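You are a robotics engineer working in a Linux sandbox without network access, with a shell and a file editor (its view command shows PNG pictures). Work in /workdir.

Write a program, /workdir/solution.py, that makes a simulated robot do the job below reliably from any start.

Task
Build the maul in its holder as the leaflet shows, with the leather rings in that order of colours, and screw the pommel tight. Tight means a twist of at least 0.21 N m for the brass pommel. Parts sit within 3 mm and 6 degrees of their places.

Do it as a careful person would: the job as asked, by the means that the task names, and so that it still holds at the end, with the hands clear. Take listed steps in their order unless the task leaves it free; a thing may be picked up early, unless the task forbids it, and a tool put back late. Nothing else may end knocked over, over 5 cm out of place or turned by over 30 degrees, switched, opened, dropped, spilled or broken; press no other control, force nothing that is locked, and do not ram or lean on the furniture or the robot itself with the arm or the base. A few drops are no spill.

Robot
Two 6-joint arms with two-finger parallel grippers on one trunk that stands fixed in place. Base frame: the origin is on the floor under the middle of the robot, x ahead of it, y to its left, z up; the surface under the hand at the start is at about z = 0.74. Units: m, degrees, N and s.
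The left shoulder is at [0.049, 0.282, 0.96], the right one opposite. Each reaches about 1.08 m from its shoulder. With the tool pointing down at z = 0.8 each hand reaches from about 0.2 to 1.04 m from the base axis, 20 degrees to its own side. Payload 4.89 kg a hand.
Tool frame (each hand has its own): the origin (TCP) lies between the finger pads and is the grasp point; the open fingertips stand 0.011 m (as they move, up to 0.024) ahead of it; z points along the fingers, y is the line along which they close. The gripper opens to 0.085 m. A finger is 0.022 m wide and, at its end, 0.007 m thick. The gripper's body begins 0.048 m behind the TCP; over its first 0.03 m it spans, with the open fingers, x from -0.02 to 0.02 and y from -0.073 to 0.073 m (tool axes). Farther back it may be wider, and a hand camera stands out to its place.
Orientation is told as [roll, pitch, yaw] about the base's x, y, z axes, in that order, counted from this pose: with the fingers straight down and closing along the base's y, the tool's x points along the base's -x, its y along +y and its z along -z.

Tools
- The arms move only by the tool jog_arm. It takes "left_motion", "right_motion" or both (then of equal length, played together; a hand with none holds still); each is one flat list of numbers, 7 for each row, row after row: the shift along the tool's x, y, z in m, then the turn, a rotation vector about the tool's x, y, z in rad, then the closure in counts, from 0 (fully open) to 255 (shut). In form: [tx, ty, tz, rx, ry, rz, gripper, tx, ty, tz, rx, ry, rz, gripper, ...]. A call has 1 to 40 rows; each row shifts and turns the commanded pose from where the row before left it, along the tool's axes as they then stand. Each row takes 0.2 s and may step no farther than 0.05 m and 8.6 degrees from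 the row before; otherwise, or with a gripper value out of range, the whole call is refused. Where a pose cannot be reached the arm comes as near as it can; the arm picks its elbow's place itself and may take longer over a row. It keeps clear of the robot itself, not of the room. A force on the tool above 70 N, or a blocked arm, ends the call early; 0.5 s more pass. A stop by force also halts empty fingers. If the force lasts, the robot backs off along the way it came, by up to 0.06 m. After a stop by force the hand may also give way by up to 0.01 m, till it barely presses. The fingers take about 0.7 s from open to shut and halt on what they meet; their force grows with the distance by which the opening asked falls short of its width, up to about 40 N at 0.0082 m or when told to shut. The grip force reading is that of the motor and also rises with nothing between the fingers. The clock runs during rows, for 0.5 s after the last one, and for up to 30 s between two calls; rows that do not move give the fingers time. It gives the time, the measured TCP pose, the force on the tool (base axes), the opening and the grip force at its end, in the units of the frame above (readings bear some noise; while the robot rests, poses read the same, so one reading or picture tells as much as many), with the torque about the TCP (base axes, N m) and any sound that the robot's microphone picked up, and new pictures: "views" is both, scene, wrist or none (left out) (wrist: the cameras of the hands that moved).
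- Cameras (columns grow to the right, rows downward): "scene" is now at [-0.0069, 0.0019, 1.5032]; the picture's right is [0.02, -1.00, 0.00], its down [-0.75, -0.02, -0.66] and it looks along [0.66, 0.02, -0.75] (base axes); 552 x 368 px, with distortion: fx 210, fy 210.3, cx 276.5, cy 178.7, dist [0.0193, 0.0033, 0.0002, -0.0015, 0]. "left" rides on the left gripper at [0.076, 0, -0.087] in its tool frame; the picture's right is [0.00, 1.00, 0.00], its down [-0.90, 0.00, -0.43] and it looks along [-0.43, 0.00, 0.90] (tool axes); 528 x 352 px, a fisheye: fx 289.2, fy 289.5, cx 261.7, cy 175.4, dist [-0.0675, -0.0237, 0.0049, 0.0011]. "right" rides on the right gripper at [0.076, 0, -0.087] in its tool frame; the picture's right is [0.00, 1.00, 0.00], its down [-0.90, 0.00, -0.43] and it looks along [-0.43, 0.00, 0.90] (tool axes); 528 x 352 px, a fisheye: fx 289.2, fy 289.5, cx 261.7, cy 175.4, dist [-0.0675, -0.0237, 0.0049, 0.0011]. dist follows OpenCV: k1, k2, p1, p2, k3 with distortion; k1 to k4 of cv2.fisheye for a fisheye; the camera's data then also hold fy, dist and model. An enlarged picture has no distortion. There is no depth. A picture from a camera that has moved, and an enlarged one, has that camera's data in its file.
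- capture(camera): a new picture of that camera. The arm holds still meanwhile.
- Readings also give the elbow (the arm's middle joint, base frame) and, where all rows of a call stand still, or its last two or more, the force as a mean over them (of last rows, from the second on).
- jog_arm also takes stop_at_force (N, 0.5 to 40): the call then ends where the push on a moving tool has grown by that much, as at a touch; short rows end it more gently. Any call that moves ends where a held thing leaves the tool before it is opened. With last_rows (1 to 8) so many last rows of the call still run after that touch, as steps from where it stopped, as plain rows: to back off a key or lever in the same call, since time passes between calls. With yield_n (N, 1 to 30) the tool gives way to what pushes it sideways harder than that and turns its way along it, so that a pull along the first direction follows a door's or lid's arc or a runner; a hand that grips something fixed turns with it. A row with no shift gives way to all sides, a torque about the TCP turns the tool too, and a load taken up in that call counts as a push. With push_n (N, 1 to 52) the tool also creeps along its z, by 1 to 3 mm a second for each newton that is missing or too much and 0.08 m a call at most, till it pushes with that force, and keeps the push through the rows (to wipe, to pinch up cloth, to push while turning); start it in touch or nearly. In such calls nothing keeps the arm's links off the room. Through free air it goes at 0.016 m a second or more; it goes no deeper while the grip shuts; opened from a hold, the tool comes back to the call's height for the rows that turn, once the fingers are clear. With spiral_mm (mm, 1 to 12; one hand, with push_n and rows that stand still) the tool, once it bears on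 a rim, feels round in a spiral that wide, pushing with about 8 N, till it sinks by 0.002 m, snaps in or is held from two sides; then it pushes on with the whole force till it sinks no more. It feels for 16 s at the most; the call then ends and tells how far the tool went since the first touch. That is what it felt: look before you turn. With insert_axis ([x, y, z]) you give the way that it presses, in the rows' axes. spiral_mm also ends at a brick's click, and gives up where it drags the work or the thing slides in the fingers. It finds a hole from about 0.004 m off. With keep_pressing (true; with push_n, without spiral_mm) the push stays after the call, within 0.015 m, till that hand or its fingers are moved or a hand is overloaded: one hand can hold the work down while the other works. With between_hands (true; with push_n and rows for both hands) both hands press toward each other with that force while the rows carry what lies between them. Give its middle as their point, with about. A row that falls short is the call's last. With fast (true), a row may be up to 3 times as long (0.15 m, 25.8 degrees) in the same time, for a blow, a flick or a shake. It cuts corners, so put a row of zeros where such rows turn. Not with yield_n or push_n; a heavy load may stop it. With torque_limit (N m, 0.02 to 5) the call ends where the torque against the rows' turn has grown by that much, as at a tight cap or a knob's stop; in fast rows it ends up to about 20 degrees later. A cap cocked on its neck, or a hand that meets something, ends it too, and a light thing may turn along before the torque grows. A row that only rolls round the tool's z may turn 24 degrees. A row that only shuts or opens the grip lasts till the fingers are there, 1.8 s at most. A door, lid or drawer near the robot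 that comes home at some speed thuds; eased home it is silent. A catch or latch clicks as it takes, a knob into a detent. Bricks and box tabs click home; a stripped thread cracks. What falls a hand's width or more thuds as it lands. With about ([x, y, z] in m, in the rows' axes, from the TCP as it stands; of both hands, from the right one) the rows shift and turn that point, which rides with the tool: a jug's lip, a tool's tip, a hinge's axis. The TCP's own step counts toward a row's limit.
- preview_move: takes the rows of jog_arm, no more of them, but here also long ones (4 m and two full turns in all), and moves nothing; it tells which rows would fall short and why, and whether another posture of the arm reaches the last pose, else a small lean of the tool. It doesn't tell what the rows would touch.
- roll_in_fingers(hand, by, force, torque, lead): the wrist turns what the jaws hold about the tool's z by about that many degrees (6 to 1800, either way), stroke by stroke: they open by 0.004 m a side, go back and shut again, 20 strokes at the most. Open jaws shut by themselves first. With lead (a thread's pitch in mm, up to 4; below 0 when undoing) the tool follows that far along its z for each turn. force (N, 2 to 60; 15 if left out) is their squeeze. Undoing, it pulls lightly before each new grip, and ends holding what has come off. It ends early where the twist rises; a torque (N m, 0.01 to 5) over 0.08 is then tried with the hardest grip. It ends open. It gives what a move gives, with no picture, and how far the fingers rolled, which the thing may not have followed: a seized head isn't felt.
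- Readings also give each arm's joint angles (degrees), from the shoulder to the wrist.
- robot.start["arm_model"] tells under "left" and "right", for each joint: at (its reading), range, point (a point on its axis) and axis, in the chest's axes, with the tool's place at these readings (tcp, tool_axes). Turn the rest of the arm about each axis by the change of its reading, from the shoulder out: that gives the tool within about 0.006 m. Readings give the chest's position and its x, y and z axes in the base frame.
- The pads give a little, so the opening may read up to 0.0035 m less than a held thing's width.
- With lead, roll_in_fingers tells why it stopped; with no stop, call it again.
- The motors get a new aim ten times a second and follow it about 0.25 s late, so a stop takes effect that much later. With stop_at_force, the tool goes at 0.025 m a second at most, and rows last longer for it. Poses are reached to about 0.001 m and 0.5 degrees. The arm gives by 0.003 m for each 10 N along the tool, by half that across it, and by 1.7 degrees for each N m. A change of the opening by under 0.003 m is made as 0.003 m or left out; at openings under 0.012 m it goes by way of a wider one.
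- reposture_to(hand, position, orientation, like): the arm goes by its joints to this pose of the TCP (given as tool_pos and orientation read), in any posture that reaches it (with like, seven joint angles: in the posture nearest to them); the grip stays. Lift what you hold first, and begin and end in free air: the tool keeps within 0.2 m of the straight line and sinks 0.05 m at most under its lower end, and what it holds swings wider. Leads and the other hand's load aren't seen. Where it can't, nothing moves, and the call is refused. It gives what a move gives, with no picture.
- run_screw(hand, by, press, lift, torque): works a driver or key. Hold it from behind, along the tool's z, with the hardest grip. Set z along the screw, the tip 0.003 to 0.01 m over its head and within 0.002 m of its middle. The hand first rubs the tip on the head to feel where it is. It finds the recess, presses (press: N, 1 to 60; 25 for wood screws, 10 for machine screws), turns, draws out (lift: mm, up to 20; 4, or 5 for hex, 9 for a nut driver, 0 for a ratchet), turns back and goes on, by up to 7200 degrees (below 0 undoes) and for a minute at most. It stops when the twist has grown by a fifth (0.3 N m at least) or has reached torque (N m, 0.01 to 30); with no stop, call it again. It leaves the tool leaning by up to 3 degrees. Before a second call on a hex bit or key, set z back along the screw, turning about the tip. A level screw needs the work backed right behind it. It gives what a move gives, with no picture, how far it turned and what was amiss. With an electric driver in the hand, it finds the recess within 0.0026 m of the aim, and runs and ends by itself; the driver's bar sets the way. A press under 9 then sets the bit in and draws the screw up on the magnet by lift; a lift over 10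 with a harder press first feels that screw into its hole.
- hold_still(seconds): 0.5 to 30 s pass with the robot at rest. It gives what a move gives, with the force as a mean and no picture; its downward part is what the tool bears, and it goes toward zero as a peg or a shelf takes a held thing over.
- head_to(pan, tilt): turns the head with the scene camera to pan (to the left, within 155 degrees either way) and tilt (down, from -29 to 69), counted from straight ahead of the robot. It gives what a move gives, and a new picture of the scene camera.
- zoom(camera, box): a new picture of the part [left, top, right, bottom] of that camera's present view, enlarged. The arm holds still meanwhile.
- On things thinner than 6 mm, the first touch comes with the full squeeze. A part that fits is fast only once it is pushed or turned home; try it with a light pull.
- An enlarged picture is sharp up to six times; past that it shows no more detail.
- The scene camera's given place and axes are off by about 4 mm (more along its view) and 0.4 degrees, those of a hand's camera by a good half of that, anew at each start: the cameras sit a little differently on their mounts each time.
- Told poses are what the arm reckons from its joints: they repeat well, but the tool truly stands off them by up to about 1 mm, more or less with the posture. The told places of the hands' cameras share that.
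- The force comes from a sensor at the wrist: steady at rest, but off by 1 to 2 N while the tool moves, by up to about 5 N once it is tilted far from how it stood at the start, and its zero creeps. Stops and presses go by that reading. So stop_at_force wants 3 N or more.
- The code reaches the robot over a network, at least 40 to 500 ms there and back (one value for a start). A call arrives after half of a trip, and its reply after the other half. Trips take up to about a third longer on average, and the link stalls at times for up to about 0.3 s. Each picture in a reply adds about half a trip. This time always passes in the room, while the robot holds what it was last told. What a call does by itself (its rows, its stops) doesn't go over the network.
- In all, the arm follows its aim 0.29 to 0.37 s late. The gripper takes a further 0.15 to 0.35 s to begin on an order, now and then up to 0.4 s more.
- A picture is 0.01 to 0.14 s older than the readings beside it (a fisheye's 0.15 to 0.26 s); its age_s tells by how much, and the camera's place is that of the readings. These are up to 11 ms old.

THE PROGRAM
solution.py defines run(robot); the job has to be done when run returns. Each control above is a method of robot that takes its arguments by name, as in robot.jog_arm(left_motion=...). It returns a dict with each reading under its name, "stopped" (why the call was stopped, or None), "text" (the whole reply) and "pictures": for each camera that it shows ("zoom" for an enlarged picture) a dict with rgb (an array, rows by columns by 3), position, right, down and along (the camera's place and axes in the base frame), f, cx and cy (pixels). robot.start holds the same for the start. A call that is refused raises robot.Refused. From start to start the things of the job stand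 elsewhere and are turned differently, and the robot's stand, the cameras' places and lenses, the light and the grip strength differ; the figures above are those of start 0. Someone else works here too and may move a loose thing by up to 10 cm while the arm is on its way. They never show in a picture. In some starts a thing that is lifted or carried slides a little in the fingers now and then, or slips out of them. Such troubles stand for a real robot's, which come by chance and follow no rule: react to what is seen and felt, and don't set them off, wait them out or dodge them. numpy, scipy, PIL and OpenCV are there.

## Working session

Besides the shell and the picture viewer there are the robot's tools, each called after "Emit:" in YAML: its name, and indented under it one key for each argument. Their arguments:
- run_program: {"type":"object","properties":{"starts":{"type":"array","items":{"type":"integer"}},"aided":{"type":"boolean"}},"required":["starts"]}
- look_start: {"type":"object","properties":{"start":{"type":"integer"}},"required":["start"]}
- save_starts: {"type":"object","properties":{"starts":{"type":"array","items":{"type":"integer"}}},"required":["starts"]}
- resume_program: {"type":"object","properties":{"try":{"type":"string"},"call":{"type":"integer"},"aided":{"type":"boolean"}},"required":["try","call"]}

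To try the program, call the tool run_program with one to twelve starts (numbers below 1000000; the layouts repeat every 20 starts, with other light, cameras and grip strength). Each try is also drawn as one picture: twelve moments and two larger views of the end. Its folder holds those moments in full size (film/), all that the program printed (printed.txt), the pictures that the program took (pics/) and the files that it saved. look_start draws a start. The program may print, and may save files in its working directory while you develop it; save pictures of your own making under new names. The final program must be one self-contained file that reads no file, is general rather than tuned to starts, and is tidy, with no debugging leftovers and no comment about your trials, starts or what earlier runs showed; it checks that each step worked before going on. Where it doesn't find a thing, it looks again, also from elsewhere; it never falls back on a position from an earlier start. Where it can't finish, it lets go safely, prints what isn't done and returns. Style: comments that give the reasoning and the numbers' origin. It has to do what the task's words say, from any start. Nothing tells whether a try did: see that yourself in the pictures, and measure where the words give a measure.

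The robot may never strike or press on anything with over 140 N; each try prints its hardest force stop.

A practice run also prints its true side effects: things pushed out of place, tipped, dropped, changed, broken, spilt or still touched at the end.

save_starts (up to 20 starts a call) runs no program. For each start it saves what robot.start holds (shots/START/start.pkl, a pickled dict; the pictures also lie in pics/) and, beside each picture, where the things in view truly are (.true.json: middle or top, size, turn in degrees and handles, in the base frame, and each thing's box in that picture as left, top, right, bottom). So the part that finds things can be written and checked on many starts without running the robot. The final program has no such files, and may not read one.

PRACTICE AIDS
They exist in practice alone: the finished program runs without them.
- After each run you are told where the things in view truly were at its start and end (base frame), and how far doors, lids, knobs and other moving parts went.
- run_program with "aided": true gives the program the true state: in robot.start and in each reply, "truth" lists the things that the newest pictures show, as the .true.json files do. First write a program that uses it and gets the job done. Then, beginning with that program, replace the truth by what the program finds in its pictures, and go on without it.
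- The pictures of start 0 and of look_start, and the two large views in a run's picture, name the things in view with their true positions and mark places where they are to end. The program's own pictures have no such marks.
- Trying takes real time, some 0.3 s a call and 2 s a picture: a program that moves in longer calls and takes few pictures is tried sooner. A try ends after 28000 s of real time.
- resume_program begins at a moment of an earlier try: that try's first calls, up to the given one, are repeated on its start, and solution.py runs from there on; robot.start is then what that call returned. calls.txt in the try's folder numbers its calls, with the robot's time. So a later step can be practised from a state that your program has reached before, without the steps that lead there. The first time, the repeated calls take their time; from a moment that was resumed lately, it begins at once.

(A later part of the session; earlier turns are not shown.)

```bash
cd /workdir && sed -n 420,860p solution.py
```

```text
def stations(poses, step):
    """Poses along straight lines, no farther apart than `step` and 8 degrees (a row may turn 8.6)."""
    for a, b in zip(poses, poses[1:]):
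        n = max(1, int(np.ceil(max(np.linalg.norm((b - a)[:3]) / step, np.linalg.norm((b - a)[3:]) / 8))))
        yield from (a + (b - a) * k / n for k in range(1, n + 1))


class Arm:
    def __init__(self, link, name):
        self.link, self.name, self.side = link, name, 1 if name == "left" else -1
        self.closure, self.aim, self.aim_axes = 0, self.position, self.axes
        self.load = None                          # the part in the fingers, in the tool's axes
        self.camera = View(link.readings["pictures"][name])
        self.mount = (self.camera.position - self.position) @ self.axes, self.camera.axes @ self.axes
        self.camera_error = np.zeros(3)           # in the camera's own axes
        model = link.readings["arm_model"][name]
        chest, chest_axes = np.array(link.readings["chest position"]), np.array(link.readings["chest axes"])
        self.real = [k for k, axis in enumerate(model["axis"]) if any(axis)]    # one entry is a blank
        self.rest, self.limits = (np.array(model[key])[self.real] for key in ("at", "range"))
        self.pivots = chest + np.array(model["point"])[self.real] @ chest_axes
        self.hinges = unit(np.array(model["axis"])[self.real] @ chest_axes)
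        self.rest_tool, self.rest_yaw = (self.position, self.axes), self.reading("orientation")[2]

    def reading(self, key):
        return np.array(self.link.readings[f"{self.name}_{key}"], float)

    @property
    def position(self):
        return self.reading("tool_pos")

    @property
    def axes(self):
        roll, pitch, yaw = self.reading("orientation")
        return tool_axes(yaw, -pitch, roll)

    @property
    def pose(self):
        _, pitch, yaw = self.reading("orientation")
        return np.array([*self.position, yaw + 360 * round((self.wound(self.joints) - yaw) / 360), -pitch])

    def wound(self, joints):
        """Roughly the hand's yaw, counted on past half a turn, so that the joints unwind the right way."""
        return self.rest_yaw + (joints - self.rest) @ self.hinges[:, 2]

    def is_at(self, pose):
        return np.all(np.abs(self.pose - pose) < [0.005, 0.005, 0.005, 1, 1])

    @property
    def wrist(self):
        """The last joint's angle, counted about the tool's z; the two arms count it opposite ways."""
        return self.joints[5] * np.sign(self.hinges[5] @ self.rest_tool[1][:, 2])

    @property
    def opening(self):
        return float(self.reading("grip_width"))

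    @property
    def twist(self):
        """The torque with which the hand turns about its z."""
        return float(-self.reading("ft_torque") @ self.axes[:, 2])

    @property
    def joints(self):
        return self.reading("joint angles")[self.real]

    @property
    def carried(self):
        return Part(self.load.kind, self.position + self.axes @ self.load.place, self.axes @ self.load.axes)

    def note_load(self, part):
        self.load = Part(part.kind, (part.place - self.position) @ self.axes, self.axes.T @ part.axes)

    def grip(self, part):
        """Shut the fingers on a part with their full force, which they have from 8.2 mm short of its width."""
        self.jog([], grip_width(part.kind) - 0.009)
        axis, closing = part.axes[:, 2], self.axes[:, 1]
        # The pads turn its axis square to the line along which they close.
        square = turn(np.cross(closing, axis), np.degrees(axis @ closing)) @ part.axes
        self.note_load(replace(part, axes=square))

    def holds(self):
        """Whether the fingers still stand as far apart as their load is wide (the pads give by 3.5 mm)."""
        return self.load is not None and -0.0045 < self.opening - grip_width(self.load.kind) < 0.002

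    def pose_for(self, place, yaw):
        """The pose that holds the load upright at a place."""
        up = self.load.axes[:, 2]
        tilt = np.degrees(np.arctan2(-up[0], -up[2]))
        return np.array([*(place - tool_axes(yaw, tilt) @ self.load.place), yaw, tilt])

    def free_length(self):
        """How far the rod may stand up through the load before it meets the gripper's body or the box on it."""
        lengths = np.arange(0, 0.25, 0.001)
        x, _, z = (self.load.place + lengths[:, None] * self.load.axes[:, 2]).T
        meets = (z < -0.045) & (x > -0.028) | (z < -0.081) & (x > -0.06)
        return lengths[np.argmax(meets)] if meets.any() else np.inf

    def chain(self, joints):
        """The joints' pivots and axes and the tool's place and axes, for these joint angles."""
        steps = Rotation.from_rotvec(np.radians(joints - self.rest)[:, None] * self.hinges).as_matrix()
        turned, moved, pivots, hinges = np.eye(3), np.zeros(3), [], []
        for pivot, hinge, step in zip(self.pivots, self.hinges, steps):
            pivots.append(turned @ pivot + moved)
            hinges.append(turned @ hinge)
            turned, moved = turned @ step, moved + turned @ (pivot - step @ pivot)
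        return np.array(pivots), np.array(hinges), turned @ self.rest_tool[0] + moved, turned @ self.rest_tool[1]

    def solve(self, pose, joints):
        """Joint angles for a pose, by Newton steps from the given ones; None if it is out of easy reach."""
        goal, behind = tool_axes(*pose[3:]), pose[3] - self.wound(joints)
        if abs(behind) > 60:
            joints = joints + np.eye(6)[5] * behind * self.hinges[5, 2]
        for _ in range(25):
            pivots, hinges, position, axes = self.chain(joints)
            error = np.append(pose[:3] - position, Rotation.from_matrix(goal @ axes.T).as_rotvec())
            if np.abs(error).max() < 5e-4:
                # Keep off the stops, a stretched elbow and a straight wrist: the arm loses its way there.
                inside = np.all((joints > self.limits[:, 0] + 6) & (joints < self.limits[:, 1] - 6))
                return joints if inside and joints[2] > 14 and 20 < joints[4] < 160 else None
            jacobian = np.hstack([np.cross(hinges, position - pivots), hinges]).T
            step = np.degrees(np.linalg.solve(jacobian.T @ jacobian + 1e-5 * np.eye(6), jacobian.T @ error))
            joints = joints + step * min(1, 25 / np.abs(step).max())
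        return None

    def spheres(self, joints, opening):
        """Middles and radii of spheres that enclose the forearm, the hand and its load."""
        pivots, _, position, axes = self.chain(joints)
        tip, half = fingertip(opening), opening / 2
        finger = [(0.005, half + 0.003, tip - 0.006, 0.007), (-0.005, half + 0.003, tip - 0.006, 0.007),
                  (0, half + 0.006, tip - 0.02, 0.012), (0, half + 0.013, tip - 0.045, 0.018),
                  (0, 0.046, -0.068, 0.026)]
        hand = np.array([*finger, *[(x, -y, z, r) for x, y, z, r in finger],
                         (0, 0, -0.07, 0.025), (0, 0, -0.115, 0.04), (0, 0, -0.165, 0.042),    # body
                         (-0.038, 0, -0.101, 0.026), (0.08, 0, -0.099, 0.026),                  # box, camera
                         (0, 0, -0.242, 0.062)])                                                # wrist
        if self.load:
            width, height = SIZE[self.load.kind]
            hand = np.vstack([hand, *[[*(self.load.place + self.load.axes[:, 2] * z), width / 2 if z < 0.07 else 0.01]
                                      for z in np.arange(min(width, height) / 2, height, 0.03)]])
        links = np.vstack([np.linspace(pivots[4], pivots[3], 3), np.linspace(pivots[3], pivots[2], 6)[1:]])
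        return np.vstack([position + hand[:, :3] @ axes.T, links]), np.append(hand[:, 3], [0.06] * len(links))

    def distance(self, spheres):
        """How far spheres keep from this arm, less 10 mm for the error of the two arms' models."""
        middles, radii = self.spheres(self.joints, self.opening)
        return np.min(np.linalg.norm(spheres[0][:, None] - middles, axis=2) - spheres[1][:, None] - radii) - 0.01

    def jog(self, rows, opening=None, **options):
        """Play rows of shifts and turns, after bringing the fingers to an opening if one is given.

        A still row at the end lets the arm come to rest for a picture. Gives the reason of a stop.
        """
        if opening is not None:
            self.closure = int(np.clip(round(255 * (1 - opening / 0.085)), 0, 255))
            rows = [np.zeros(6), np.zeros(6), *rows]
        rows = [[*row, self.closure] for row in [*rows, np.zeros(6)]]
        for first in range(0, len(rows), 40):
            motion = [float(v) for row in rows[first:first + 40] for v in row]
            try:
                reply = self.link.call("jog_arm", **{f"{self.name}_motion": motion}, **options)
            except Trouble:
                self.aim, self.aim_axes = self.position, self.axes
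                raise
            if reply["stopped"]:
                break
        # Rows count from the commanded pose, which is not told. It is tracked and drawn part of the
        # way towards the readings, which scatter round it by 0.3 mm and 0.2 degrees from move to
        # move; after the arm has been stopped or turned aside it is set to them.
        off = self.position - self.aim
        self.aim = self.aim + off * (1.0 if reply["stopped"] or np.linalg.norm(off) > 0.0015 else 0.4)
        off = Rotation.from_matrix(self.aim_axes.T @ self.axes).as_rotvec(degrees=True)
        self.aim_axes = self.aim_axes @ turn(off, 1.0 if np.linalg.norm(off) > 0.7 else 0.25)
        return reply["stopped"]

    def follow(self, poses, opening=None):
        """Move through the poses along straight lines, and make sure that the last was reached."""
        for _ in range(2):        # half a degree in the tracked attitude puts the end of a long way 5 mm off
            rows = []
            for pose in stations([self.pose, *poses], 0.03 if self.load else 0.04):
                axes = tool_axes(*pose[3:])
                turned = Rotation.from_matrix(self.aim_axes.T @ axes).as_rotvec()
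                n = int(np.linalg.norm(turned) / np.radians(8.5)) + 1        # a stop may have left the hand askew
                rows += [np.append((pose[:3] - self.aim) @ self.aim_axes, turned) / n] * n
                self.aim, self.aim_axes = pose[:3], axes
            stopped = self.jog(rows, opening)
            miss = np.linalg.norm(self.position - poses[-1][:3])
            if miss < 0.005 and not stopped:
                return
            if stopped or miss > 0.015 or np.linalg.norm(self.reading("wrist_force")) > 12:     # do not push on
                break
            poses, opening = poses[-1:], None
        raise Trouble(f"the {self.name} arm fell short: {stopped or 'blocked, or out of reach'}")

    def feel(self, legs, force=5.0):
        """Move straight from goal to goal, each (place, length of a row), until something is touched.

        The arm stops 0.3 s late, so rows of about 1 mm are used where a touch is to be expected.
        """
        rows = []
        for goal, step in legs:
            way, self.aim = goal - self.aim, goal
            n = max(1, int(np.ceil(np.linalg.norm(way) / step)))
            rows += [[*way @ self.aim_axes / n, 0, 0, 0]] * n
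        return self.jog(rows, stop_at_force=force)

    def roll(self, degrees, pitch=0.0, **options):
        """Turn about the tool's z, following a thread of this pitch (mm); such a row may turn 24 degrees."""
        n, sink = int(abs(degrees) / 23) + 1, pitch / 1000 * degrees / 360
        self.aim, self.aim_axes = self.aim + self.aim_axes[:, 2] * sink, self.aim_axes @ turn(Z, degrees)
        return self.jog([[0, 0, sink / n, 0, 0, np.radians(degrees / n)]] * n, **options)

    def look(self, points):
        """An enlarged picture of these points by the hand's camera, with its place corrected."""
        self.camera.position = self.position + self.axes @ self.mount[0]
        self.camera.axes = self.mount[1] @ self.axes.T
        view = self.link.zoom(self.name, self.camera, points, 88)      # 528 / 6: sharp up to six times
        view.position = view.position + self.camera_error @ view.axes
        return view

    def fingers(self):
        """The two fingers, pads and links, as solids that hide things in a picture."""
        width, tip = self.opening, fingertip(self.opening)
        solids = []
        for side in (1, -1):
            inner = side * width / 2
            solids += [block((-0.012, 0.012), (inner, inner + side * 0.008), (tip + 0.001, tip - 0.04)),
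                       block((-0.009, 0.009), (inner, inner + side * 0.015), (tip - 0.005, tip - 0.04)),
                       block((-0.018, 0.018), (inner, inner + side * 0.035), (tip - 0.036, -0.09))]
        return [self.position + solid @ self.axes.T for solid in solids]

    def calibrate(self):
        """Find the camera's true place from where it sees the finger pads, until two openings agree on it."""
        agreed = False
        for width in (0.03, 0.055, 0.04, 0.065, 0.02, 0.045):      # a narrow one first: it is fitted more surely
            self.jog([], width)
            corners = block((-0.02, 0.02), (-width / 2 - 0.014, width / 2 + 0.014), (-0.012, 0.03))
            view = self.look(self.position + corners @ self.axes.T)
            sight, level = unit(self.position + self.axes[:, 2] * 0.015 - view.position), self.axes[:, 1]
            fit = max((locate(view, pad_edges(self.opening), self.position + sight * depth, self.axes,
                              [(level, 0.008), (np.cross(sight, level), 0.008), (sight, 0.008)], [(sight, 0.3)])
                       for depth in (0, -0.005, 0.005)), key=lambda fit: fit.support)
            if fit.support > 0.75:
                error = view.axes @ (self.position - fit.place)
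                if agreed and np.linalg.norm(error) < 0.0012:
                    self.camera_error = self.camera_error + error / 2
                    return
                self.camera_error, agreed = self.camera_error + error, True
        print(f"The {self.name} camera did not make out its fingers well; its measures may be a little off.")


# ---- Finding the parts and what stands round them -------------------------------------------------
AREA = (0.27, 0.96, -0.48, 0.48)      # x from, to, y from, to: the part of the bench that the hands can reach
LEVELS = (0.0, PLATE_HEIGHT, PLATE_HEIGHT + SOCKET_DEPTH)
CHANCE = 0.65           # a whole part bears out 0.8 or more of its edges; other things seldom reach this much


def likeness(colours, kind):
    """1 for the kind's own colour, 0 for others. Brightness counts less, as it depends on the shade."""
    return np.exp(-np.sum(((colours - np.float32(COLOUR[kind])) / np.float32([0.7, 0.25, 0.28])) ** 2, -1))


def top_face(kind):
    """Points on the face that looks up, halfway between its bore and its rim."""
    width, height = {"rod": (0.026, FOOT_HEIGHT), "holder": (0.057, SOCKET_DEPTH), "pommel": (0.018, 0.02)}.get(
        kind) or (0.66 * SIZE[kind][0], SIZE[kind][1])
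    return circle(width, height, 12)[1:]


def fitted(view, part, reach, hidden=()):
    """The part as the picture shows it. One on end keeps its level; any other may lean on something."""
    sight, close = unit(part.middle - view.position), view.pixel_size(part.middle) < 0.0004
    if part.on_end:
        turns, depth = [(Z, 30)] * (part.kind in ("rod", "holder")), [(sight, 0.004)] * close
    else:
        ahead = heading(yaw_of(part.axes[:, 2]))
        turns, depth = [(Z, 15), (np.cross(Z, ahead), 15), (ahead, 10)], [(sight, 0.015)]
    fit = locate(view, SHAPE[part.kind], part.place, part.axes, [(X, reach), (Y, reach), *depth], turns, hidden)
    seen = Part(part.kind, fit.place, fit.axes, fit.support).settled()
    # From close by, the apparent size tells the distance to about 3 mm. Needing more speaks against the fit.
    farther = (seen.lowest - part.lowest if part.on_end else min(0.0, seen.lowest - TABLE)) / sight[2]
    seen.place, seen.support = seen.place - sight * farther, seen.support - 50 * max(0.0, abs(farther) - 0.003)
    if part.kind == "head":      # a fifth of its outline is lost against the equally pale table
        seen.support = min(1.0, seen.support / 0.8)
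    return seen


def ways_to_lie(part):
    """Attitudes in which a part may have come to rest here, close enough together for a fit to reach any other."""
    leans = {"rod": [0], "head": [0, 9, 18, 72, 81, 90], "pommel": [0, 18, 54, 90, 126, 162, 180]}.get(
        part.kind, [0, 18, 42, 66, 90])
    ways = []
    for lean in leans:        # on end it may also stand on the holder's plate or socket
        for yaw, up in itertools.product(range(0, 360, 30), [0.004]) if lean % 180 else itertools.product([0], LEVELS):
            ways.append(replace(part, axes=turn(Z, yaw) @ turn(Y, lean)).resting(part.middle, TABLE + up))
    return ways


def peaks(score, least):
    """Flat indices of a map's eight highest peaks above a level; they lie at least five cells apart."""
    found = np.flatnonzero((score == ndimage.maximum_filter(score, 9)) & (score > least))
    return found[np.argsort(-score.ravel()[found])][:8]


def sightings(view, kinds, area):
    """Upright parts of these kinds within an area (x from, to, y from, to): by colour, then by outline."""
    colours, found = view.colours(), []
    xs, ys = np.arange(*area[:2], 0.003), np.arange(*area[2:], 0.003)
    for kind in kinds:
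        level = TABLE + PLATE_HEIGHT * (kind == "holder")
        grid, face = block(xs, ys, [level]), top_face(kind)
        middle = face.mean(0)
        alike = likeness(colours, kind)
        score = sample(alike, view.project(grid[:, None] + face)).mean(1)
        if kind == "head":       # as pale as the table, so it is told by its dark bore
            bright = sample(colours[..., 0].copy(), view.project(grid[:, None] + np.vstack([middle, face[::3]])))
            score *= np.clip(bright[:, 1:].min(1) - bright[:, 0], 0, 1)
        else:                    # the colour must end at the rim
            score -= 0.7 * sample(alike, view.project(grid[:, None] + middle + 2.2 * (face - middle))).mean(1)
        score = (score * view.shows(view.project(grid + middle))).reshape(len(xs), len(ys))
        found += [fitted(view, Part(kind, grid[peak], np.eye(3)), 0.007) for peak in peaks(score, 0.25)]
    return [part for part in found if part.support > CHANCE]


def new_edges(view, before, known):
    """How strongly each pixel shows an edge that an earlier picture lacks, the known things aside."""
    def edges(image):
        smooth = cv2.GaussianBlur(image, (0, 0), 0.8)
        return np.linalg.norm(np.dstack([cv2.Sobel(smooth, cv2.CV_32F, *d) / 8 for d in ((1, 0), (0, 1))]), axis=2)

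    # The margins allow for grain, and the root for pale parts on the pale table.
    new = np.sqrt(np.maximum(edges(view.image) - 1.3 * ndimage.maximum_filter(edges(before.image), 3) - 0.004, 0))
    new[view.cover([solid for thing in known for solid in thing.solids(0.004)], 2)] = 0
    return new


def spots(view, image, width):
    """Places, at the height of a lying part's middle, where an image has bright patches of about this width."""
    xs, ys = np.arange(*AREA[:2], 0.003), np.arange(*AREA[2:], 0.003)
    grid = block(xs, ys, [TABLE + 0.018])
    score = ndimage.gaussian_filter(sample(image, view.project(grid)).reshape(len(xs), len(ys)), width / 0.006)
    return grid[peaks(score, 0.3 * score.max())]


def fallen_rod(view, new):
    """The rod as it most likely lies: where new edges run on from a patch of brass. None if there is no such patch.

    Its shiny shaft has no clear outline to fit. This is good to about 7 mm, half the room between open fingers.
    """
    band = cv2.GaussianBlur(new, (0, 0), 0.003 / view.pixel_size(np.array([0.6, 0, TABLE])))
    brass = likeness(view.colours(), "rod") * (ndimage.maximum_filter(band, 9) > 0.1)
    attitudes = [turn(Z, yaw) @ turn(Y, 94) for yaw in range(360)]        # resting on its foot and its tip

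    def evidence(rod):
        shaft = rod.place + np.outer(np.linspace(0.03, 0.19, 33), rod.axes[:, 2])
        return np.sort(sample(band, view.project(shaft)))[5:20].mean()    # the fainter half, less what may be hidden

    return max((Part("rod", foot - axes[:, 2] * FOOT_HEIGHT / 2, axes) for foot in spots(view, brass, 0.012)
                for axes in attitudes), key=evidence, default=None)


def best_sightings(seen, wanted):
    """The clearest sightings, no more of a kind than are wanted and only one to a place."""
    wanted, parts = list(wanted), []
    # The rod has the better claim to its place, as its foot also passes for the ferrule.
    for part in sorted(seen, key=lambda part: -part.support - 0.25 * (part.kind == "rod")):
        if part.kind in wanted and all(span(part.place, other.place) > 0.025 for other in parts):
            wanted.remove(part.kind)
            parts.append(part)
    return parts


def clutter(view, known):
    """Mask of what is neither bare table nor one of the known things.

    A leaflet is as pale as the table but is covered in print, so marks that lie near
    each other are merged; thin lines that are left over, like the table's edge, are no obstacle.
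    """
    colours, grey = view.colours(), np.log(view.rgb.astype(np.float32).mean(2) + 20)
    fine = cv2.GaussianBlur(grey, (0, 0), 1.6) - cv2.GaussianBlur(grey, (0, 0), 0.6)
    lines = fine > 3.8 * np.median(np.abs(fine))         # darker than their sides by more than the grain
    marks = lines | (np.hypot(colours[..., 1], colours[..., 2]) > 0.22) | (colours[..., 0] < -1.2)
    marks &= ~view.cover([solid for thing in known for solid in thing.solids(0.003)], 2)
    pixel = view.pixel_size(np.array([0.75, 0, TABLE]))

    def oval(width, height):
        return cv2.getStructuringElement(cv2.MORPH_ELLIPSE, (int(width / pixel) | 1, int(height / pixel) | 1))

    merged = ndimage.binary_fill_holes(cv2.morphologyEx(marks.astype(np.uint8), cv2.MORPH_CLOSE, oval(0.08, 0.025)))
    return cv2.morphologyEx(merged.astype(np.uint8), cv2.MORPH_OPEN, oval(0.018, 0.018))


CELL, MAP_CORNER, MAP_CELLS = 0.008, np.array([0.28, -0.64, TABLE]), (105, 161, 55)


def room_map(view, mask):
    """For each cell over the bench, the distance to anything that may stand there.

    One picture gives no depth, but what stands on the table reaches no higher than its patch in
    the picture does, and nothing on this bench is taller than a leaflet (0.27 m).
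    """
    cells = MAP_CORNER + CELL * np.moveaxis(np.indices(MAP_CELLS), 0, -1)
    covered = sample(mask.astype(np.float32), view.project(cells)) > 0.5
    taken = np.logical_and.accumulate(covered, axis=2) & (cells[..., 2] < TABLE + 0.27)
    return (ndimage.distance_transform_edt(~taken) - ndimage.distance_transform_edt(taken)) * CELL


# ---- Planning: which hand takes a part, and how it gets there ---------------------------------------
# Upright, the gripper's body meets the rod's tip 68 mm above the part. From this tilt on the rod
# passes beside the whole hand, so that the part can be led right down.
LEAN = 36.0
QUARTER = 45.0          # from this tilt one way to the same the other way, a lying part is stood up
HOVER = 0.085           # a part is measured from this far above its grip, clear of the tallest loose one
LIFT = 0.04             # parts are carried this low where there is room, so that a slip does no harm
SURE = 0.72             # a sighting with more support than this is a part, and not a guess


def spread(kind):
    """The opening with which the fingers come down round a part."""
    return grip_width(kind) + (0.03 if kind == "rod" else 0.014)


def grip_pose(part, yaw, tilt):
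    """The pose for gripping a part, with the pads as far down it as they can go without touching the table."""
    axes, tip = tool_axes(yaw, tilt), fingertip(grip_width(part.kind))
    if not part.upright:
        # Tilted, a pad's corner hangs 8 mm lower than its end, so the pads go only just past the middle.
        middle = part.place + part.axes[:, 2] * 0.06 if part.kind == "rod" else part.middle     # where it balances
        past = 0.008 if part.kind in ("rod", "head") else 0.003 if tilt else 0.005
        return np.array([*(middle + axes[:, 2] * (past - tip)), yaw, tilt])
    low = {"rod": ROD_LENGTH - 0.06, "head": 0.03, "pommel": 0.004}.get(part.kind, 0.002)
    corner = np.array([0.011 * (tilt > 0), 0, tip])
    # A tilted pad covers most of the part's height where the part's axis passes just ahead of its lowest corner.
    ahead = 0.0 if not tilt else 0.002 if tilt >= LEAN else 0.004
    return np.array([*(part.place + Z * low - heading(yaw) * ahead - axes @ corner), yaw, tilt])


def grip_yaws(part):
    """A part on end can be gripped from any side; any other only where the pads close across its level diameter."""
    if part.on_end:
        return np.arange(-120.0, 121.0, 15.0)
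```

```bash
cd /workdir && sed -n 860,1240p solution.py
```

```text
        return np.arange(-120.0, 121.0, 15.0)
    return yaw_of(part.axes[:, 2]) + np.arange(-360, 361, 180)


def righting(part, yaw, tilt):
    """The change of the hand's tilt that stands a fallen part up, or lays an upturned one on its side; else 0."""
    lean = np.degrees(np.arctan2(part.axes[:, 2] @ heading(yaw), part.axes[2, 2]))
    ends = (0, 180, -180) if part.kind not in ONE_WAY_UP else (0,) if abs(lean) < 100 else (0, 90, -90, 270, -270)
    return next((lean - end for end in ends if abs(tilt + lean - end) < QUARTER + 10), 0.0)


def station_yaw(arm):
    """At the holder each hand comes from its own side, so that the two cameras look at right angles."""
    return -45.0 * arm.side


def park_pose(arm):
    """High and to the side, where the head camera sees past the arm."""
    return np.array([0.52, 0.44 * arm.side, 1.12, 0.0, 0.0])


class Bench:
    """What is known to stand on the bench."""

    def __init__(self):
        self.holder, self.loose, self.built, self.room = None, [], [], None

    def seat(self, step):
        """Where the underside of the part of this step belongs."""
        below = FOOT_HEIGHT * (step > 0) + sum(SIZE[kind][1] for kind in ORDER[1:step])
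        return self.holder.place + Z * below

    def clearance(self, spheres, but=None):
        """Distance of spheres from the known things, and from the room that unknown things may take up."""
        middles, radii = spheres
        known = min(np.min(thing.distance(middles) - radii)
                    for thing in [self.holder, *self.built, *self.loose] if thing is not but)
        unknown = ndimage.map_coordinates(self.room, ((middles - MAP_CORNER) / CELL).T, order=1, cval=1.0)
        return np.array([known, np.min(unknown - radii)])

    def ease(self, arm, pose, opening, but=None):
        """How much room a hand has to come down to a pose, up to what it needs; -inf if it cannot."""
        joints = arm.solve(pose, arm.joints)
        if joints is None or arm.solve(raised(pose, HOVER), joints) is None:
            return -np.inf
        known, unknown = self.clearance(arm.spheres(joints, opening), but)
        # The map of unknown things errs on the safe side, so it weighs less than the known ones.
        return 3 * min(known, 0.012) + min(unknown, 0.015) if unknown > -0.035 else -np.inf

    def grips(self, arms, kind, tilts, tried):
        """Ways to grip a loose part of this kind, the best first: (arm, part, pose).

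        `tilts` maps each tilt to what it is worth, in terms of ease. Grips like those `tried` rank lower.
        """
        ways = []
        for part, arm in itertools.product([part for part in self.loose if part.kind == kind], arms):
            merit = 0.1 * part.upright + min(part.support, SURE) - 0.01 * abs(part.place[1] - 0.3 * arm.side)
            # Where something stands beside a lying rod's balance point, it is gripped farther along.
            shifts = (0, 0.03, 0.06, 0.09) if kind == "rod" and not part.upright else (0,)
            for yaw, tilt, shift in itertools.product(
                    grip_yaws(part), tilts if part.upright else (0.0, -QUARTER, QUARTER), shifts):
                worth = tilts[tilt] if part.upright else 0.02 * bool(righting(part, yaw, tilt)) - abs(tilt) / 9000
                pose = grip_pose(part, yaw, tilt) + [*(part.axes[:, 2] * shift), 0, 0]
                again = sum(span(pose, old) < 0.02 and np.abs(pose - old)[3:].max() < 20 for old in tried)
                score = self.ease(arm, pose, spread(kind), part) - abs(yaw - station_yaw(arm)) / 30000
                if score > -np.inf:
                    ways.append((score + merit + worth - 0.008 * again - 0.25 * shift, arm, part, pose))
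        return [way[1:] for way in sorted(ways, key=lambda way: -way[0])]

    def free_poses(self, arm, tilt):
        """Poses for setting the load down at this tilt, with room to grip it again; the best first."""
        ways = []
        for spot, yaw in itertools.product(block(np.arange(0.42, 0.75, 0.06), np.arange(-0.3, 0.31, 0.06), [0]),
                                           np.arange(-120.0, 121.0, 30.0)):
            axes = tool_axes(yaw, tilt)
            part = Part(arm.load.kind, np.zeros(3), axes @ arm.load.axes).resting(spot)
            pose = np.array([*(part.place - axes @ arm.load.place), yaw, tilt])
            ease = min(self.ease(arm, at, spread(part.kind) + 0.02) for at in (pose, grip_pose(part, yaw, -QUARTER)))
            ways.append((ease - 0.01 * span(spot, arm.position) - abs(yaw - arm.pose[3]) / 60000, pose))
        return [pose for score, pose in sorted(ways, key=lambda way: -way[0]) if score > 0]

    def route(self, arm, goal, other, opening):
        """Poses that lead to the goal, straight or round the holder at some height; None if no way is free."""
        start, goal = tuple(arm.pose), tuple(goal)

        def clearance(joints):
            spheres = arm.spheres(joints, opening)
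            return np.minimum(self.clearance(spheres), [other.distance(spheres) if other else 1.0, 1.0])

        last = arm.solve(np.array(goal), arm.joints)
        if last is None or clearance(last)[0] < -0.005:
            return None
        # Nowhere may the hand come much nearer to things than it has to at its ends.
        least = np.min([clearance(arm.joints), clearance(last), [0.01, 0.0]], axis=0) - [0.003, 0.01]

        @functools.cache
        def toll(a, b):
            """What a leg costs, as a length, for passing within 25 mm of things."""
            joints, total = arm.joints, 0.0
            for pose in stations(np.array([a, b]), 0.02) if a != b else ():
                joints = arm.solve(pose, joints)
                if joints is None or np.any((free := clearance(joints)) < least):
                    return np.inf
                total += np.maximum(0.025 - free, 0) @ [6, 2]
            return total

        def length(route):
            """With a load, a stretch counts for more the higher it is carried."""
            way = np.array(route)
            steps, height = np.diff(way[:, :3], axis=0), (way[1:, 2] + way[:-1, 2]) / 2 - TABLE
            return np.sum(np.linalg.norm(steps, axis=1) + 10 * bool(arm.load) * height * np.hypot(*steps.T[:2]))

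        corners = [start, goal] + [self.holder.place + heading(a) * r for r in (0.12, 0.22) for a in range(0, 360, 45)]
        routes = [(start, goal)] + [
            (start, (*start[:2], low, *start[3:]), (*corner[:2], low, *goal[3:]), (*corner[:2], high, *goal[3:]),
             (*goal[:2], high, *goal[3:]), goal)
            for corner in corners for low in (start[2], *np.arange(0.84, 1.15, 0.05))
            for high in np.arange(goal[2], 1.16, 0.05)]
        best, lowest = None, np.inf
        for rank, route in enumerate(sorted(routes, key=length)):
            cost = length(route)
            if cost >= lowest or best and rank > 120:
                break
            for a, b in zip(route, route[1:]):
                cost += toll(a, b) if cost < lowest else 0
            if cost < lowest:
                best, lowest = route, cost
        return best and [np.array(b) for a, b in zip(best, best[1:]) if a != b or b is goal]


# ---- The job ----------------------------------------------------------------------------------------
ABOVE_TIP = 0.036                     # from here a hand's own camera sees the rod's tip past its load
POMMEL_DROP = 0.004                   # the pommel's thread begins this far up its bore
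TIGHT = 0.21                          # N m, as the task asks; the wrist's sensor is good to about 0.02
WRIST_END = 165.0                     # the last joint's stops are at 175 degrees


class Job:
    def __init__(self, robot):
        self.link = Link(robot)
        self.arms = [Arm(self.link, "left"), Arm(self.link, "right")]
        self.bench = Bench()
        self.head_camera, self.first_view = None, None
        self.obstacles = False        # mask of what is in the way, in pictures like the first view
        self.drift = np.zeros(3)      # what the head camera's places are off by
        self.refuted = []             # sightings that a closer look did not bear out, or that no hand can get to
        self.tried = []               # the grips tried in this step
        self.taken_from = None        # the pose in which the load can be put back; None once it must stay
        self.over_seat = False        # whether the part of this step has been over its seat

    @property
    def step(self):
        return len(self.bench.built)

    @property
    def tip(self):
        return self.bench.holder.place + Z * ROD_LENGTH

    def other(self, arm):
        return self.arms[arm is self.arms[0]]

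    def fingers(self):
        return self.arms[0].fingers() + self.arms[1].fingers()

    # -- Moving about
    def park(self, arm):
        goal = park_pose(arm)
        if not arm.is_at(goal):
            route = self.bench.room is not None and self.bench.route(arm, goal, self.other(arm), arm.opening)
            # Without a map: straight up is always free, and 1.04 m is above the rod and the leaflets.
            arm.follow(route or [raised(arm.pose, max(0.0, 1.04 - arm.position[2])), goal])

    def park_both(self):
        for arm in self.arms:
            self.park(arm)

    def travel(self, arm, goal, opening=None):
        width, other = opening or arm.opening, self.other(arm)
        route = self.bench.route(arm, goal, other, width)
        if route is None and other.load is None:
            self.park(other)
            route = self.bench.route(arm, goal, other, width)
        if route is None:
            raise Trouble(f"the {arm.name} arm has no free way")
        arm.follow(route, opening)

    def hover(self, arm, pose, height, opening=None):
        """Go to a height above a pose, with the other arm out of the way of coming down to it."""
        joints, other = arm.solve(pose, arm.joints), self.other(arm)
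        if joints is None or other.distance(arm.spheres(joints, 0.085)) < 0.01:
            self.park(other)
        self.travel(arm, raised(pose, height), opening)

    def post(self, arm):
        """Where a hand stands to watch the rod from the side."""
        yaw = station_yaw(arm)
        return np.array([*(self.tip + Z * 0.03 - heading(yaw) * 0.12), yaw, LEAN])

    def watch(self, arm):
        if not arm.is_at(self.post(arm)) or arm.opening < 0.06:
            self.travel(arm, self.post(arm), 0.075)

    # -- Finding things
    def head_view(self, points):
        view = self.link.zoom("scene", self.head_camera, points, 92)        # 552 / 6: sharp up to six times
        view.position = view.position + self.drift
        return view

    def scan(self, kinds):
        """Sightings by the head camera, in two enlarged halves of the bench."""
        seen = []
        for ys in ((AREA[2], 0.02), (-0.02, AREA[3])):
            view = self.head_view(block(AREA[:2], (ys[0] - 0.04, ys[1] + 0.04), (TABLE, TABLE + 0.07)))
            seen += sightings(view, kinds, (*AREA[:2], *ys))
        return seen

    def search(self, kinds):
        """Sightings by the hands' cameras from above, one quarter of the bench after another."""
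        for x, arm in itertools.product((0.72, 0.46), self.arms):
            arm.follow([np.array([x - 0.04, 0.2 * arm.side, 1.1, 0, 0])], 0.085)
            area = (x - 0.2, x + 0.2, *sorted((-0.03 * arm.side, 0.42 * arm.side)))
            view = arm.look(block(area[:2], area[2:], [TABLE]))
            self.park(arm)
            yield sightings(view, kinds, area)

    def find_holder(self):
        """Find the socket and measure it from close by. That also tells how far off the head camera is."""
        self.head_camera = View(self.link.call("head_to", pan=0, tilt=50)["pictures"]["scene"])
        from_head = self.scan({"holder"})
        for seen in itertools.chain([from_head], self.search({"holder"})):
            for guess, arm in itertools.product(best_sightings(seen, ["holder"] * 2), self.arms):
                arm.follow([np.array([*(guess.place + Z * 0.29), station_yaw(arm), 0])], 0.075)     # above all else
                holder = fitted(arm.look(guess.place + circle(SOCKET_WIDTH + 0.06, 0.005)), guess, 0.028)
                self.park(arm)
                if holder.support > SURE:
                    self.bench.holder, self.drift = holder, (holder.place - guess.place) * (seen is from_head)
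                    return
        raise Trouble("the holder was not found")

    def survey(self):
        """Find the loose parts, and map whatever else stands on the bench."""
        bench, wanted = self.bench, ORDER[self.step:]
        fixed = [bench.holder, *bench.built]
        self.park_both()
        wide = self.head_view(np.vstack([block((0.28, 0.95), (-0.62, 0.62), [TABLE]), [0.95, 0, TABLE + 0.3]]))
        seen = []
        for more in itertools.chain([self.scan(set(wanted))], self.search(set(wanted))):
            seen += [part for part in more if span(part.place, bench.holder.place) > SOCKET_WIDTH / 2]
            one_to_a_place = best_sightings(seen, [part.kind for part in seen])
            crowded = clutter(wide, one_to_a_place + fixed) | self.obstacles
            bench.loose = best_sightings([self.weighed(part, wide, crowded) for part in seen], wanted)
            sure = [part for part in bench.loose if part.support > SURE]
            if len(sure) == len(wanted):
                break
        if self.first_view and wanted[0] not in [part.kind for part in sure]:
            guesses = self.guesses(wide, new_edges(wide, self.first_view, sure + bench.built))
            bench.loose += [replace(part, support=SURE - 0.04 * (1 + rank)) for rank, part in enumerate(guesses)]
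        self.first_view = self.first_view or wide
        # What was once in the way stays on the map, or a wrong guess could cut a hole in it.
        self.obstacles = self.obstacles | clutter(wide, bench.loose + fixed)
        bench.room = room_map(wide, self.obstacles)

    def weighed(self, part, view, crowded):
        """A sighting, with less support if it was refuted before or if other things crowd round it.

        What lies in the midst of other things is likely a drawing, or belongs to another kit.
        """
        around = part.middle + circle(SIZE[part.kind][0] + 0.05, 0)
        hemmed = max(float(sample(crowded, view.project(points)).mean()) for points in (part.place, around))
        refuted = any(old.kind == part.kind and span(old.place, part.place) < 0.008 for old in self.refuted)
        return replace(part, support=part.support - 0.3 * (hemmed + refuted))      # 0.3 takes the best below SURE

    def guesses(self, view, new):
        """Where the next part may be if it is not standing on the table, the likeliest place first."""
        guess, holder = Part(ORDER[self.step], np.zeros(3), np.eye(3)), self.bench.holder
        if guess.kind == "rod":
            # Standing on the holder it looks much as if it lay pointing away, so a hand first looks from above.
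            rod = fallen_rod(view, new)
            return [guess.resting(rod.middle, TABLE + LEVELS[-1]), rod] if rod else []
        # Where the bench has changed, and then where the maul hides it from the head camera.
        behind = holder.place + np.outer((0.055, 0.09, 0.125), heading(yaw_of(holder.place - view.position)))
        return [guess.resting(spot) for spot in (*spots(view, new, 0.03), *behind)]

    # -- Taking a part and putting it down
    def measure(self, arm, part, anyhow):
        """A loose part as the hand over it sees it; None if it is not there. `anyhow`: it may lie in any way."""
        kind, guessed = part.kind, part.support <= SURE
        if kind == "rod" and not part.upright:                  # see fallen_rod
            return replace(part, support=1.0)
        size, height = SIZE[kind][0] + (0.05 if guessed else 0.03), part.cylinders()[0][2]
        view = arm.look(part.middle + lathe((size, -height / 2), (size, height / 2)))
        reach = 0.02 if guessed else 0.012
        seen = fitted(view, part, reach, arm.fingers())
        if anyhow and (guessed or seen.support < 0.8):          # one that lies as expected has 0.8 or more
            best = max((fitted(view, way, reach, arm.fingers()) for way in ways_to_lie(part)),
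                       key=lambda way: way.support)
            seen = best if best.support > max(seen.support + 0.08, CHANCE) else seen
        colour = view.colour(seen.place + top_face(kind) @ seen.axes.T)
        if kind in RINGS and max(RINGS, key=lambda ring: likeness(colour, ring)) != kind:
            return None
        # A rod that leans a little bears out only its foot, which has half of its edges.
        least = 0.45 if kind == "rod" else CHANCE if guessed else 0.5
        return replace(seen, support=1.0) if seen.support > least else None

    def choose_grip(self, kind):
        depth = self.tip[2] - self.bench.seat(self.step)[2]
        if kind == "pommel":
            tilts = {0.0: 0.0}                         # it is turned by the last joint
        elif kind == "rod":
            tilts = {0.0: 0.01, 18.0: 0.0}             # tilted any more, the camera loses sight of its foot
        else:                                          # upright, a low part would have to slide the last of the way
            tilts = {0.0: 0.0, LEAN: 0.09 if kind == "head" else 0.012 if depth > 0.064 else -0.005}
        for arm, part, pose in self.bench.grips(self.arms, kind, tilts, self.tried)[:20]:
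            if self.bench.route(arm, raised(pose, HOVER), None, spread(kind)):
                self.tried.append(pose)
                return arm, part, pose
        self.refuted += [part for part in self.bench.loose if part.kind == kind]
        raise Trouble(f"no {NAME[kind]} was found within reach")

    def reach_round(self, arm, part, pose):
        """Bring the open fingers down round a part; gives it as it is seen there, or None after going up again."""
        goal = pose[:3]
        stopped = arm.feel([(goal + Z * (HOVER - 0.015), 0.02), (goal + Z * 0.004, 0.04), (goal, 0.002)], 6.0)
        if arm.position[2] - goal[2] < 0.003:
            if stopped:                                # it was the table
                arm.follow([raised(arm.pose, 0.003)])
            seen = self.measure(arm, part, anyhow=False)        # someone may have moved it meanwhile
            if seen and span(seen.middle, part.middle) < 0.004:
                return seen
        arm.follow([raised(arm.pose, goal[2] + HOVER - arm.position[2])])
        return None

    def take(self, kind):
        """Grip a part of this kind, however it lies, and lift it; gives the arm that holds it."""
        loose = self.bench.loose
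        for _ in range(10):
            arm, part, pose = self.choose_grip(kind)
            self.hover(arm, pose, HOVER, spread(kind))
            seen = self.measure(arm, part, anyhow=True)
            loose.remove(part)
            if seen is None:
                self.refuted.append(part)
                if part.support > SURE:
                    raise Trouble(f"the {NAME[kind]} is no longer where it was seen")
                continue
            loose[:] = [other for other in loose if other.support > SURE or other.kind != kind]
            as_planned = seen.axes[:, 2] @ part.axes[:, 2] > PLUMB and span(seen.middle, part.middle) < 0.012
            correction = grip_pose(seen, *pose[3:]) - grip_pose(part, *pose[3:])
            between = as_planned and self.reach_round(arm, seen, pose + correction)
            if between:
                arm.grip(between)
                self.taken_from = arm.pose
                if not arm.holds():
                    raise Trouble(f"the grip missed the {NAME[kind]}")
                arm.follow([raised(arm.pose, LIFT)])
                return arm
            loose.append(seen)
        raise Trouble(f"no hand got round the {NAME[kind]}")

    def let_go(self, arm, then=()):
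        """Open the fingers and draw them straight up, until they are above what they held and the rod in it."""
        top = np.vstack(arm.carried.solids())[:, 2].max()
        if span(arm.position, self.tip) < 0.05:
            top = max(top, self.tip[2])
        opening, arm.load = min(max(arm.opening + 0.004, spread(arm.load.kind)), 0.085), None
        arm.follow([raised(arm.pose, max(0.02, top + 0.045 - arm.position[2])), *then], opening)

    def set_down(self, arm, pose):
        """Lower the load until it is felt to rest on the table, and let go of it."""
        self.hover(arm, pose, LIFT)
        arm.feel([(pose[:3] - Z * 0.012, 0.0015)], 4.0)         # slowly all the way: it may have slid in the fingers
        self.bench.loose.append(arm.carried.settled().resting(arm.carried.middle))
        self.let_go(arm)

    def fetch(self, kind):
        """Take a part upright. One that has fallen over is first stood up again, a quarter turn at a time."""
        for _ in range(5):
            arm = self.take(kind)
            if arm.carried.upright:
                return arm
            # Where there was no room for a tilted grip, this only takes the part to a place that has it.
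```

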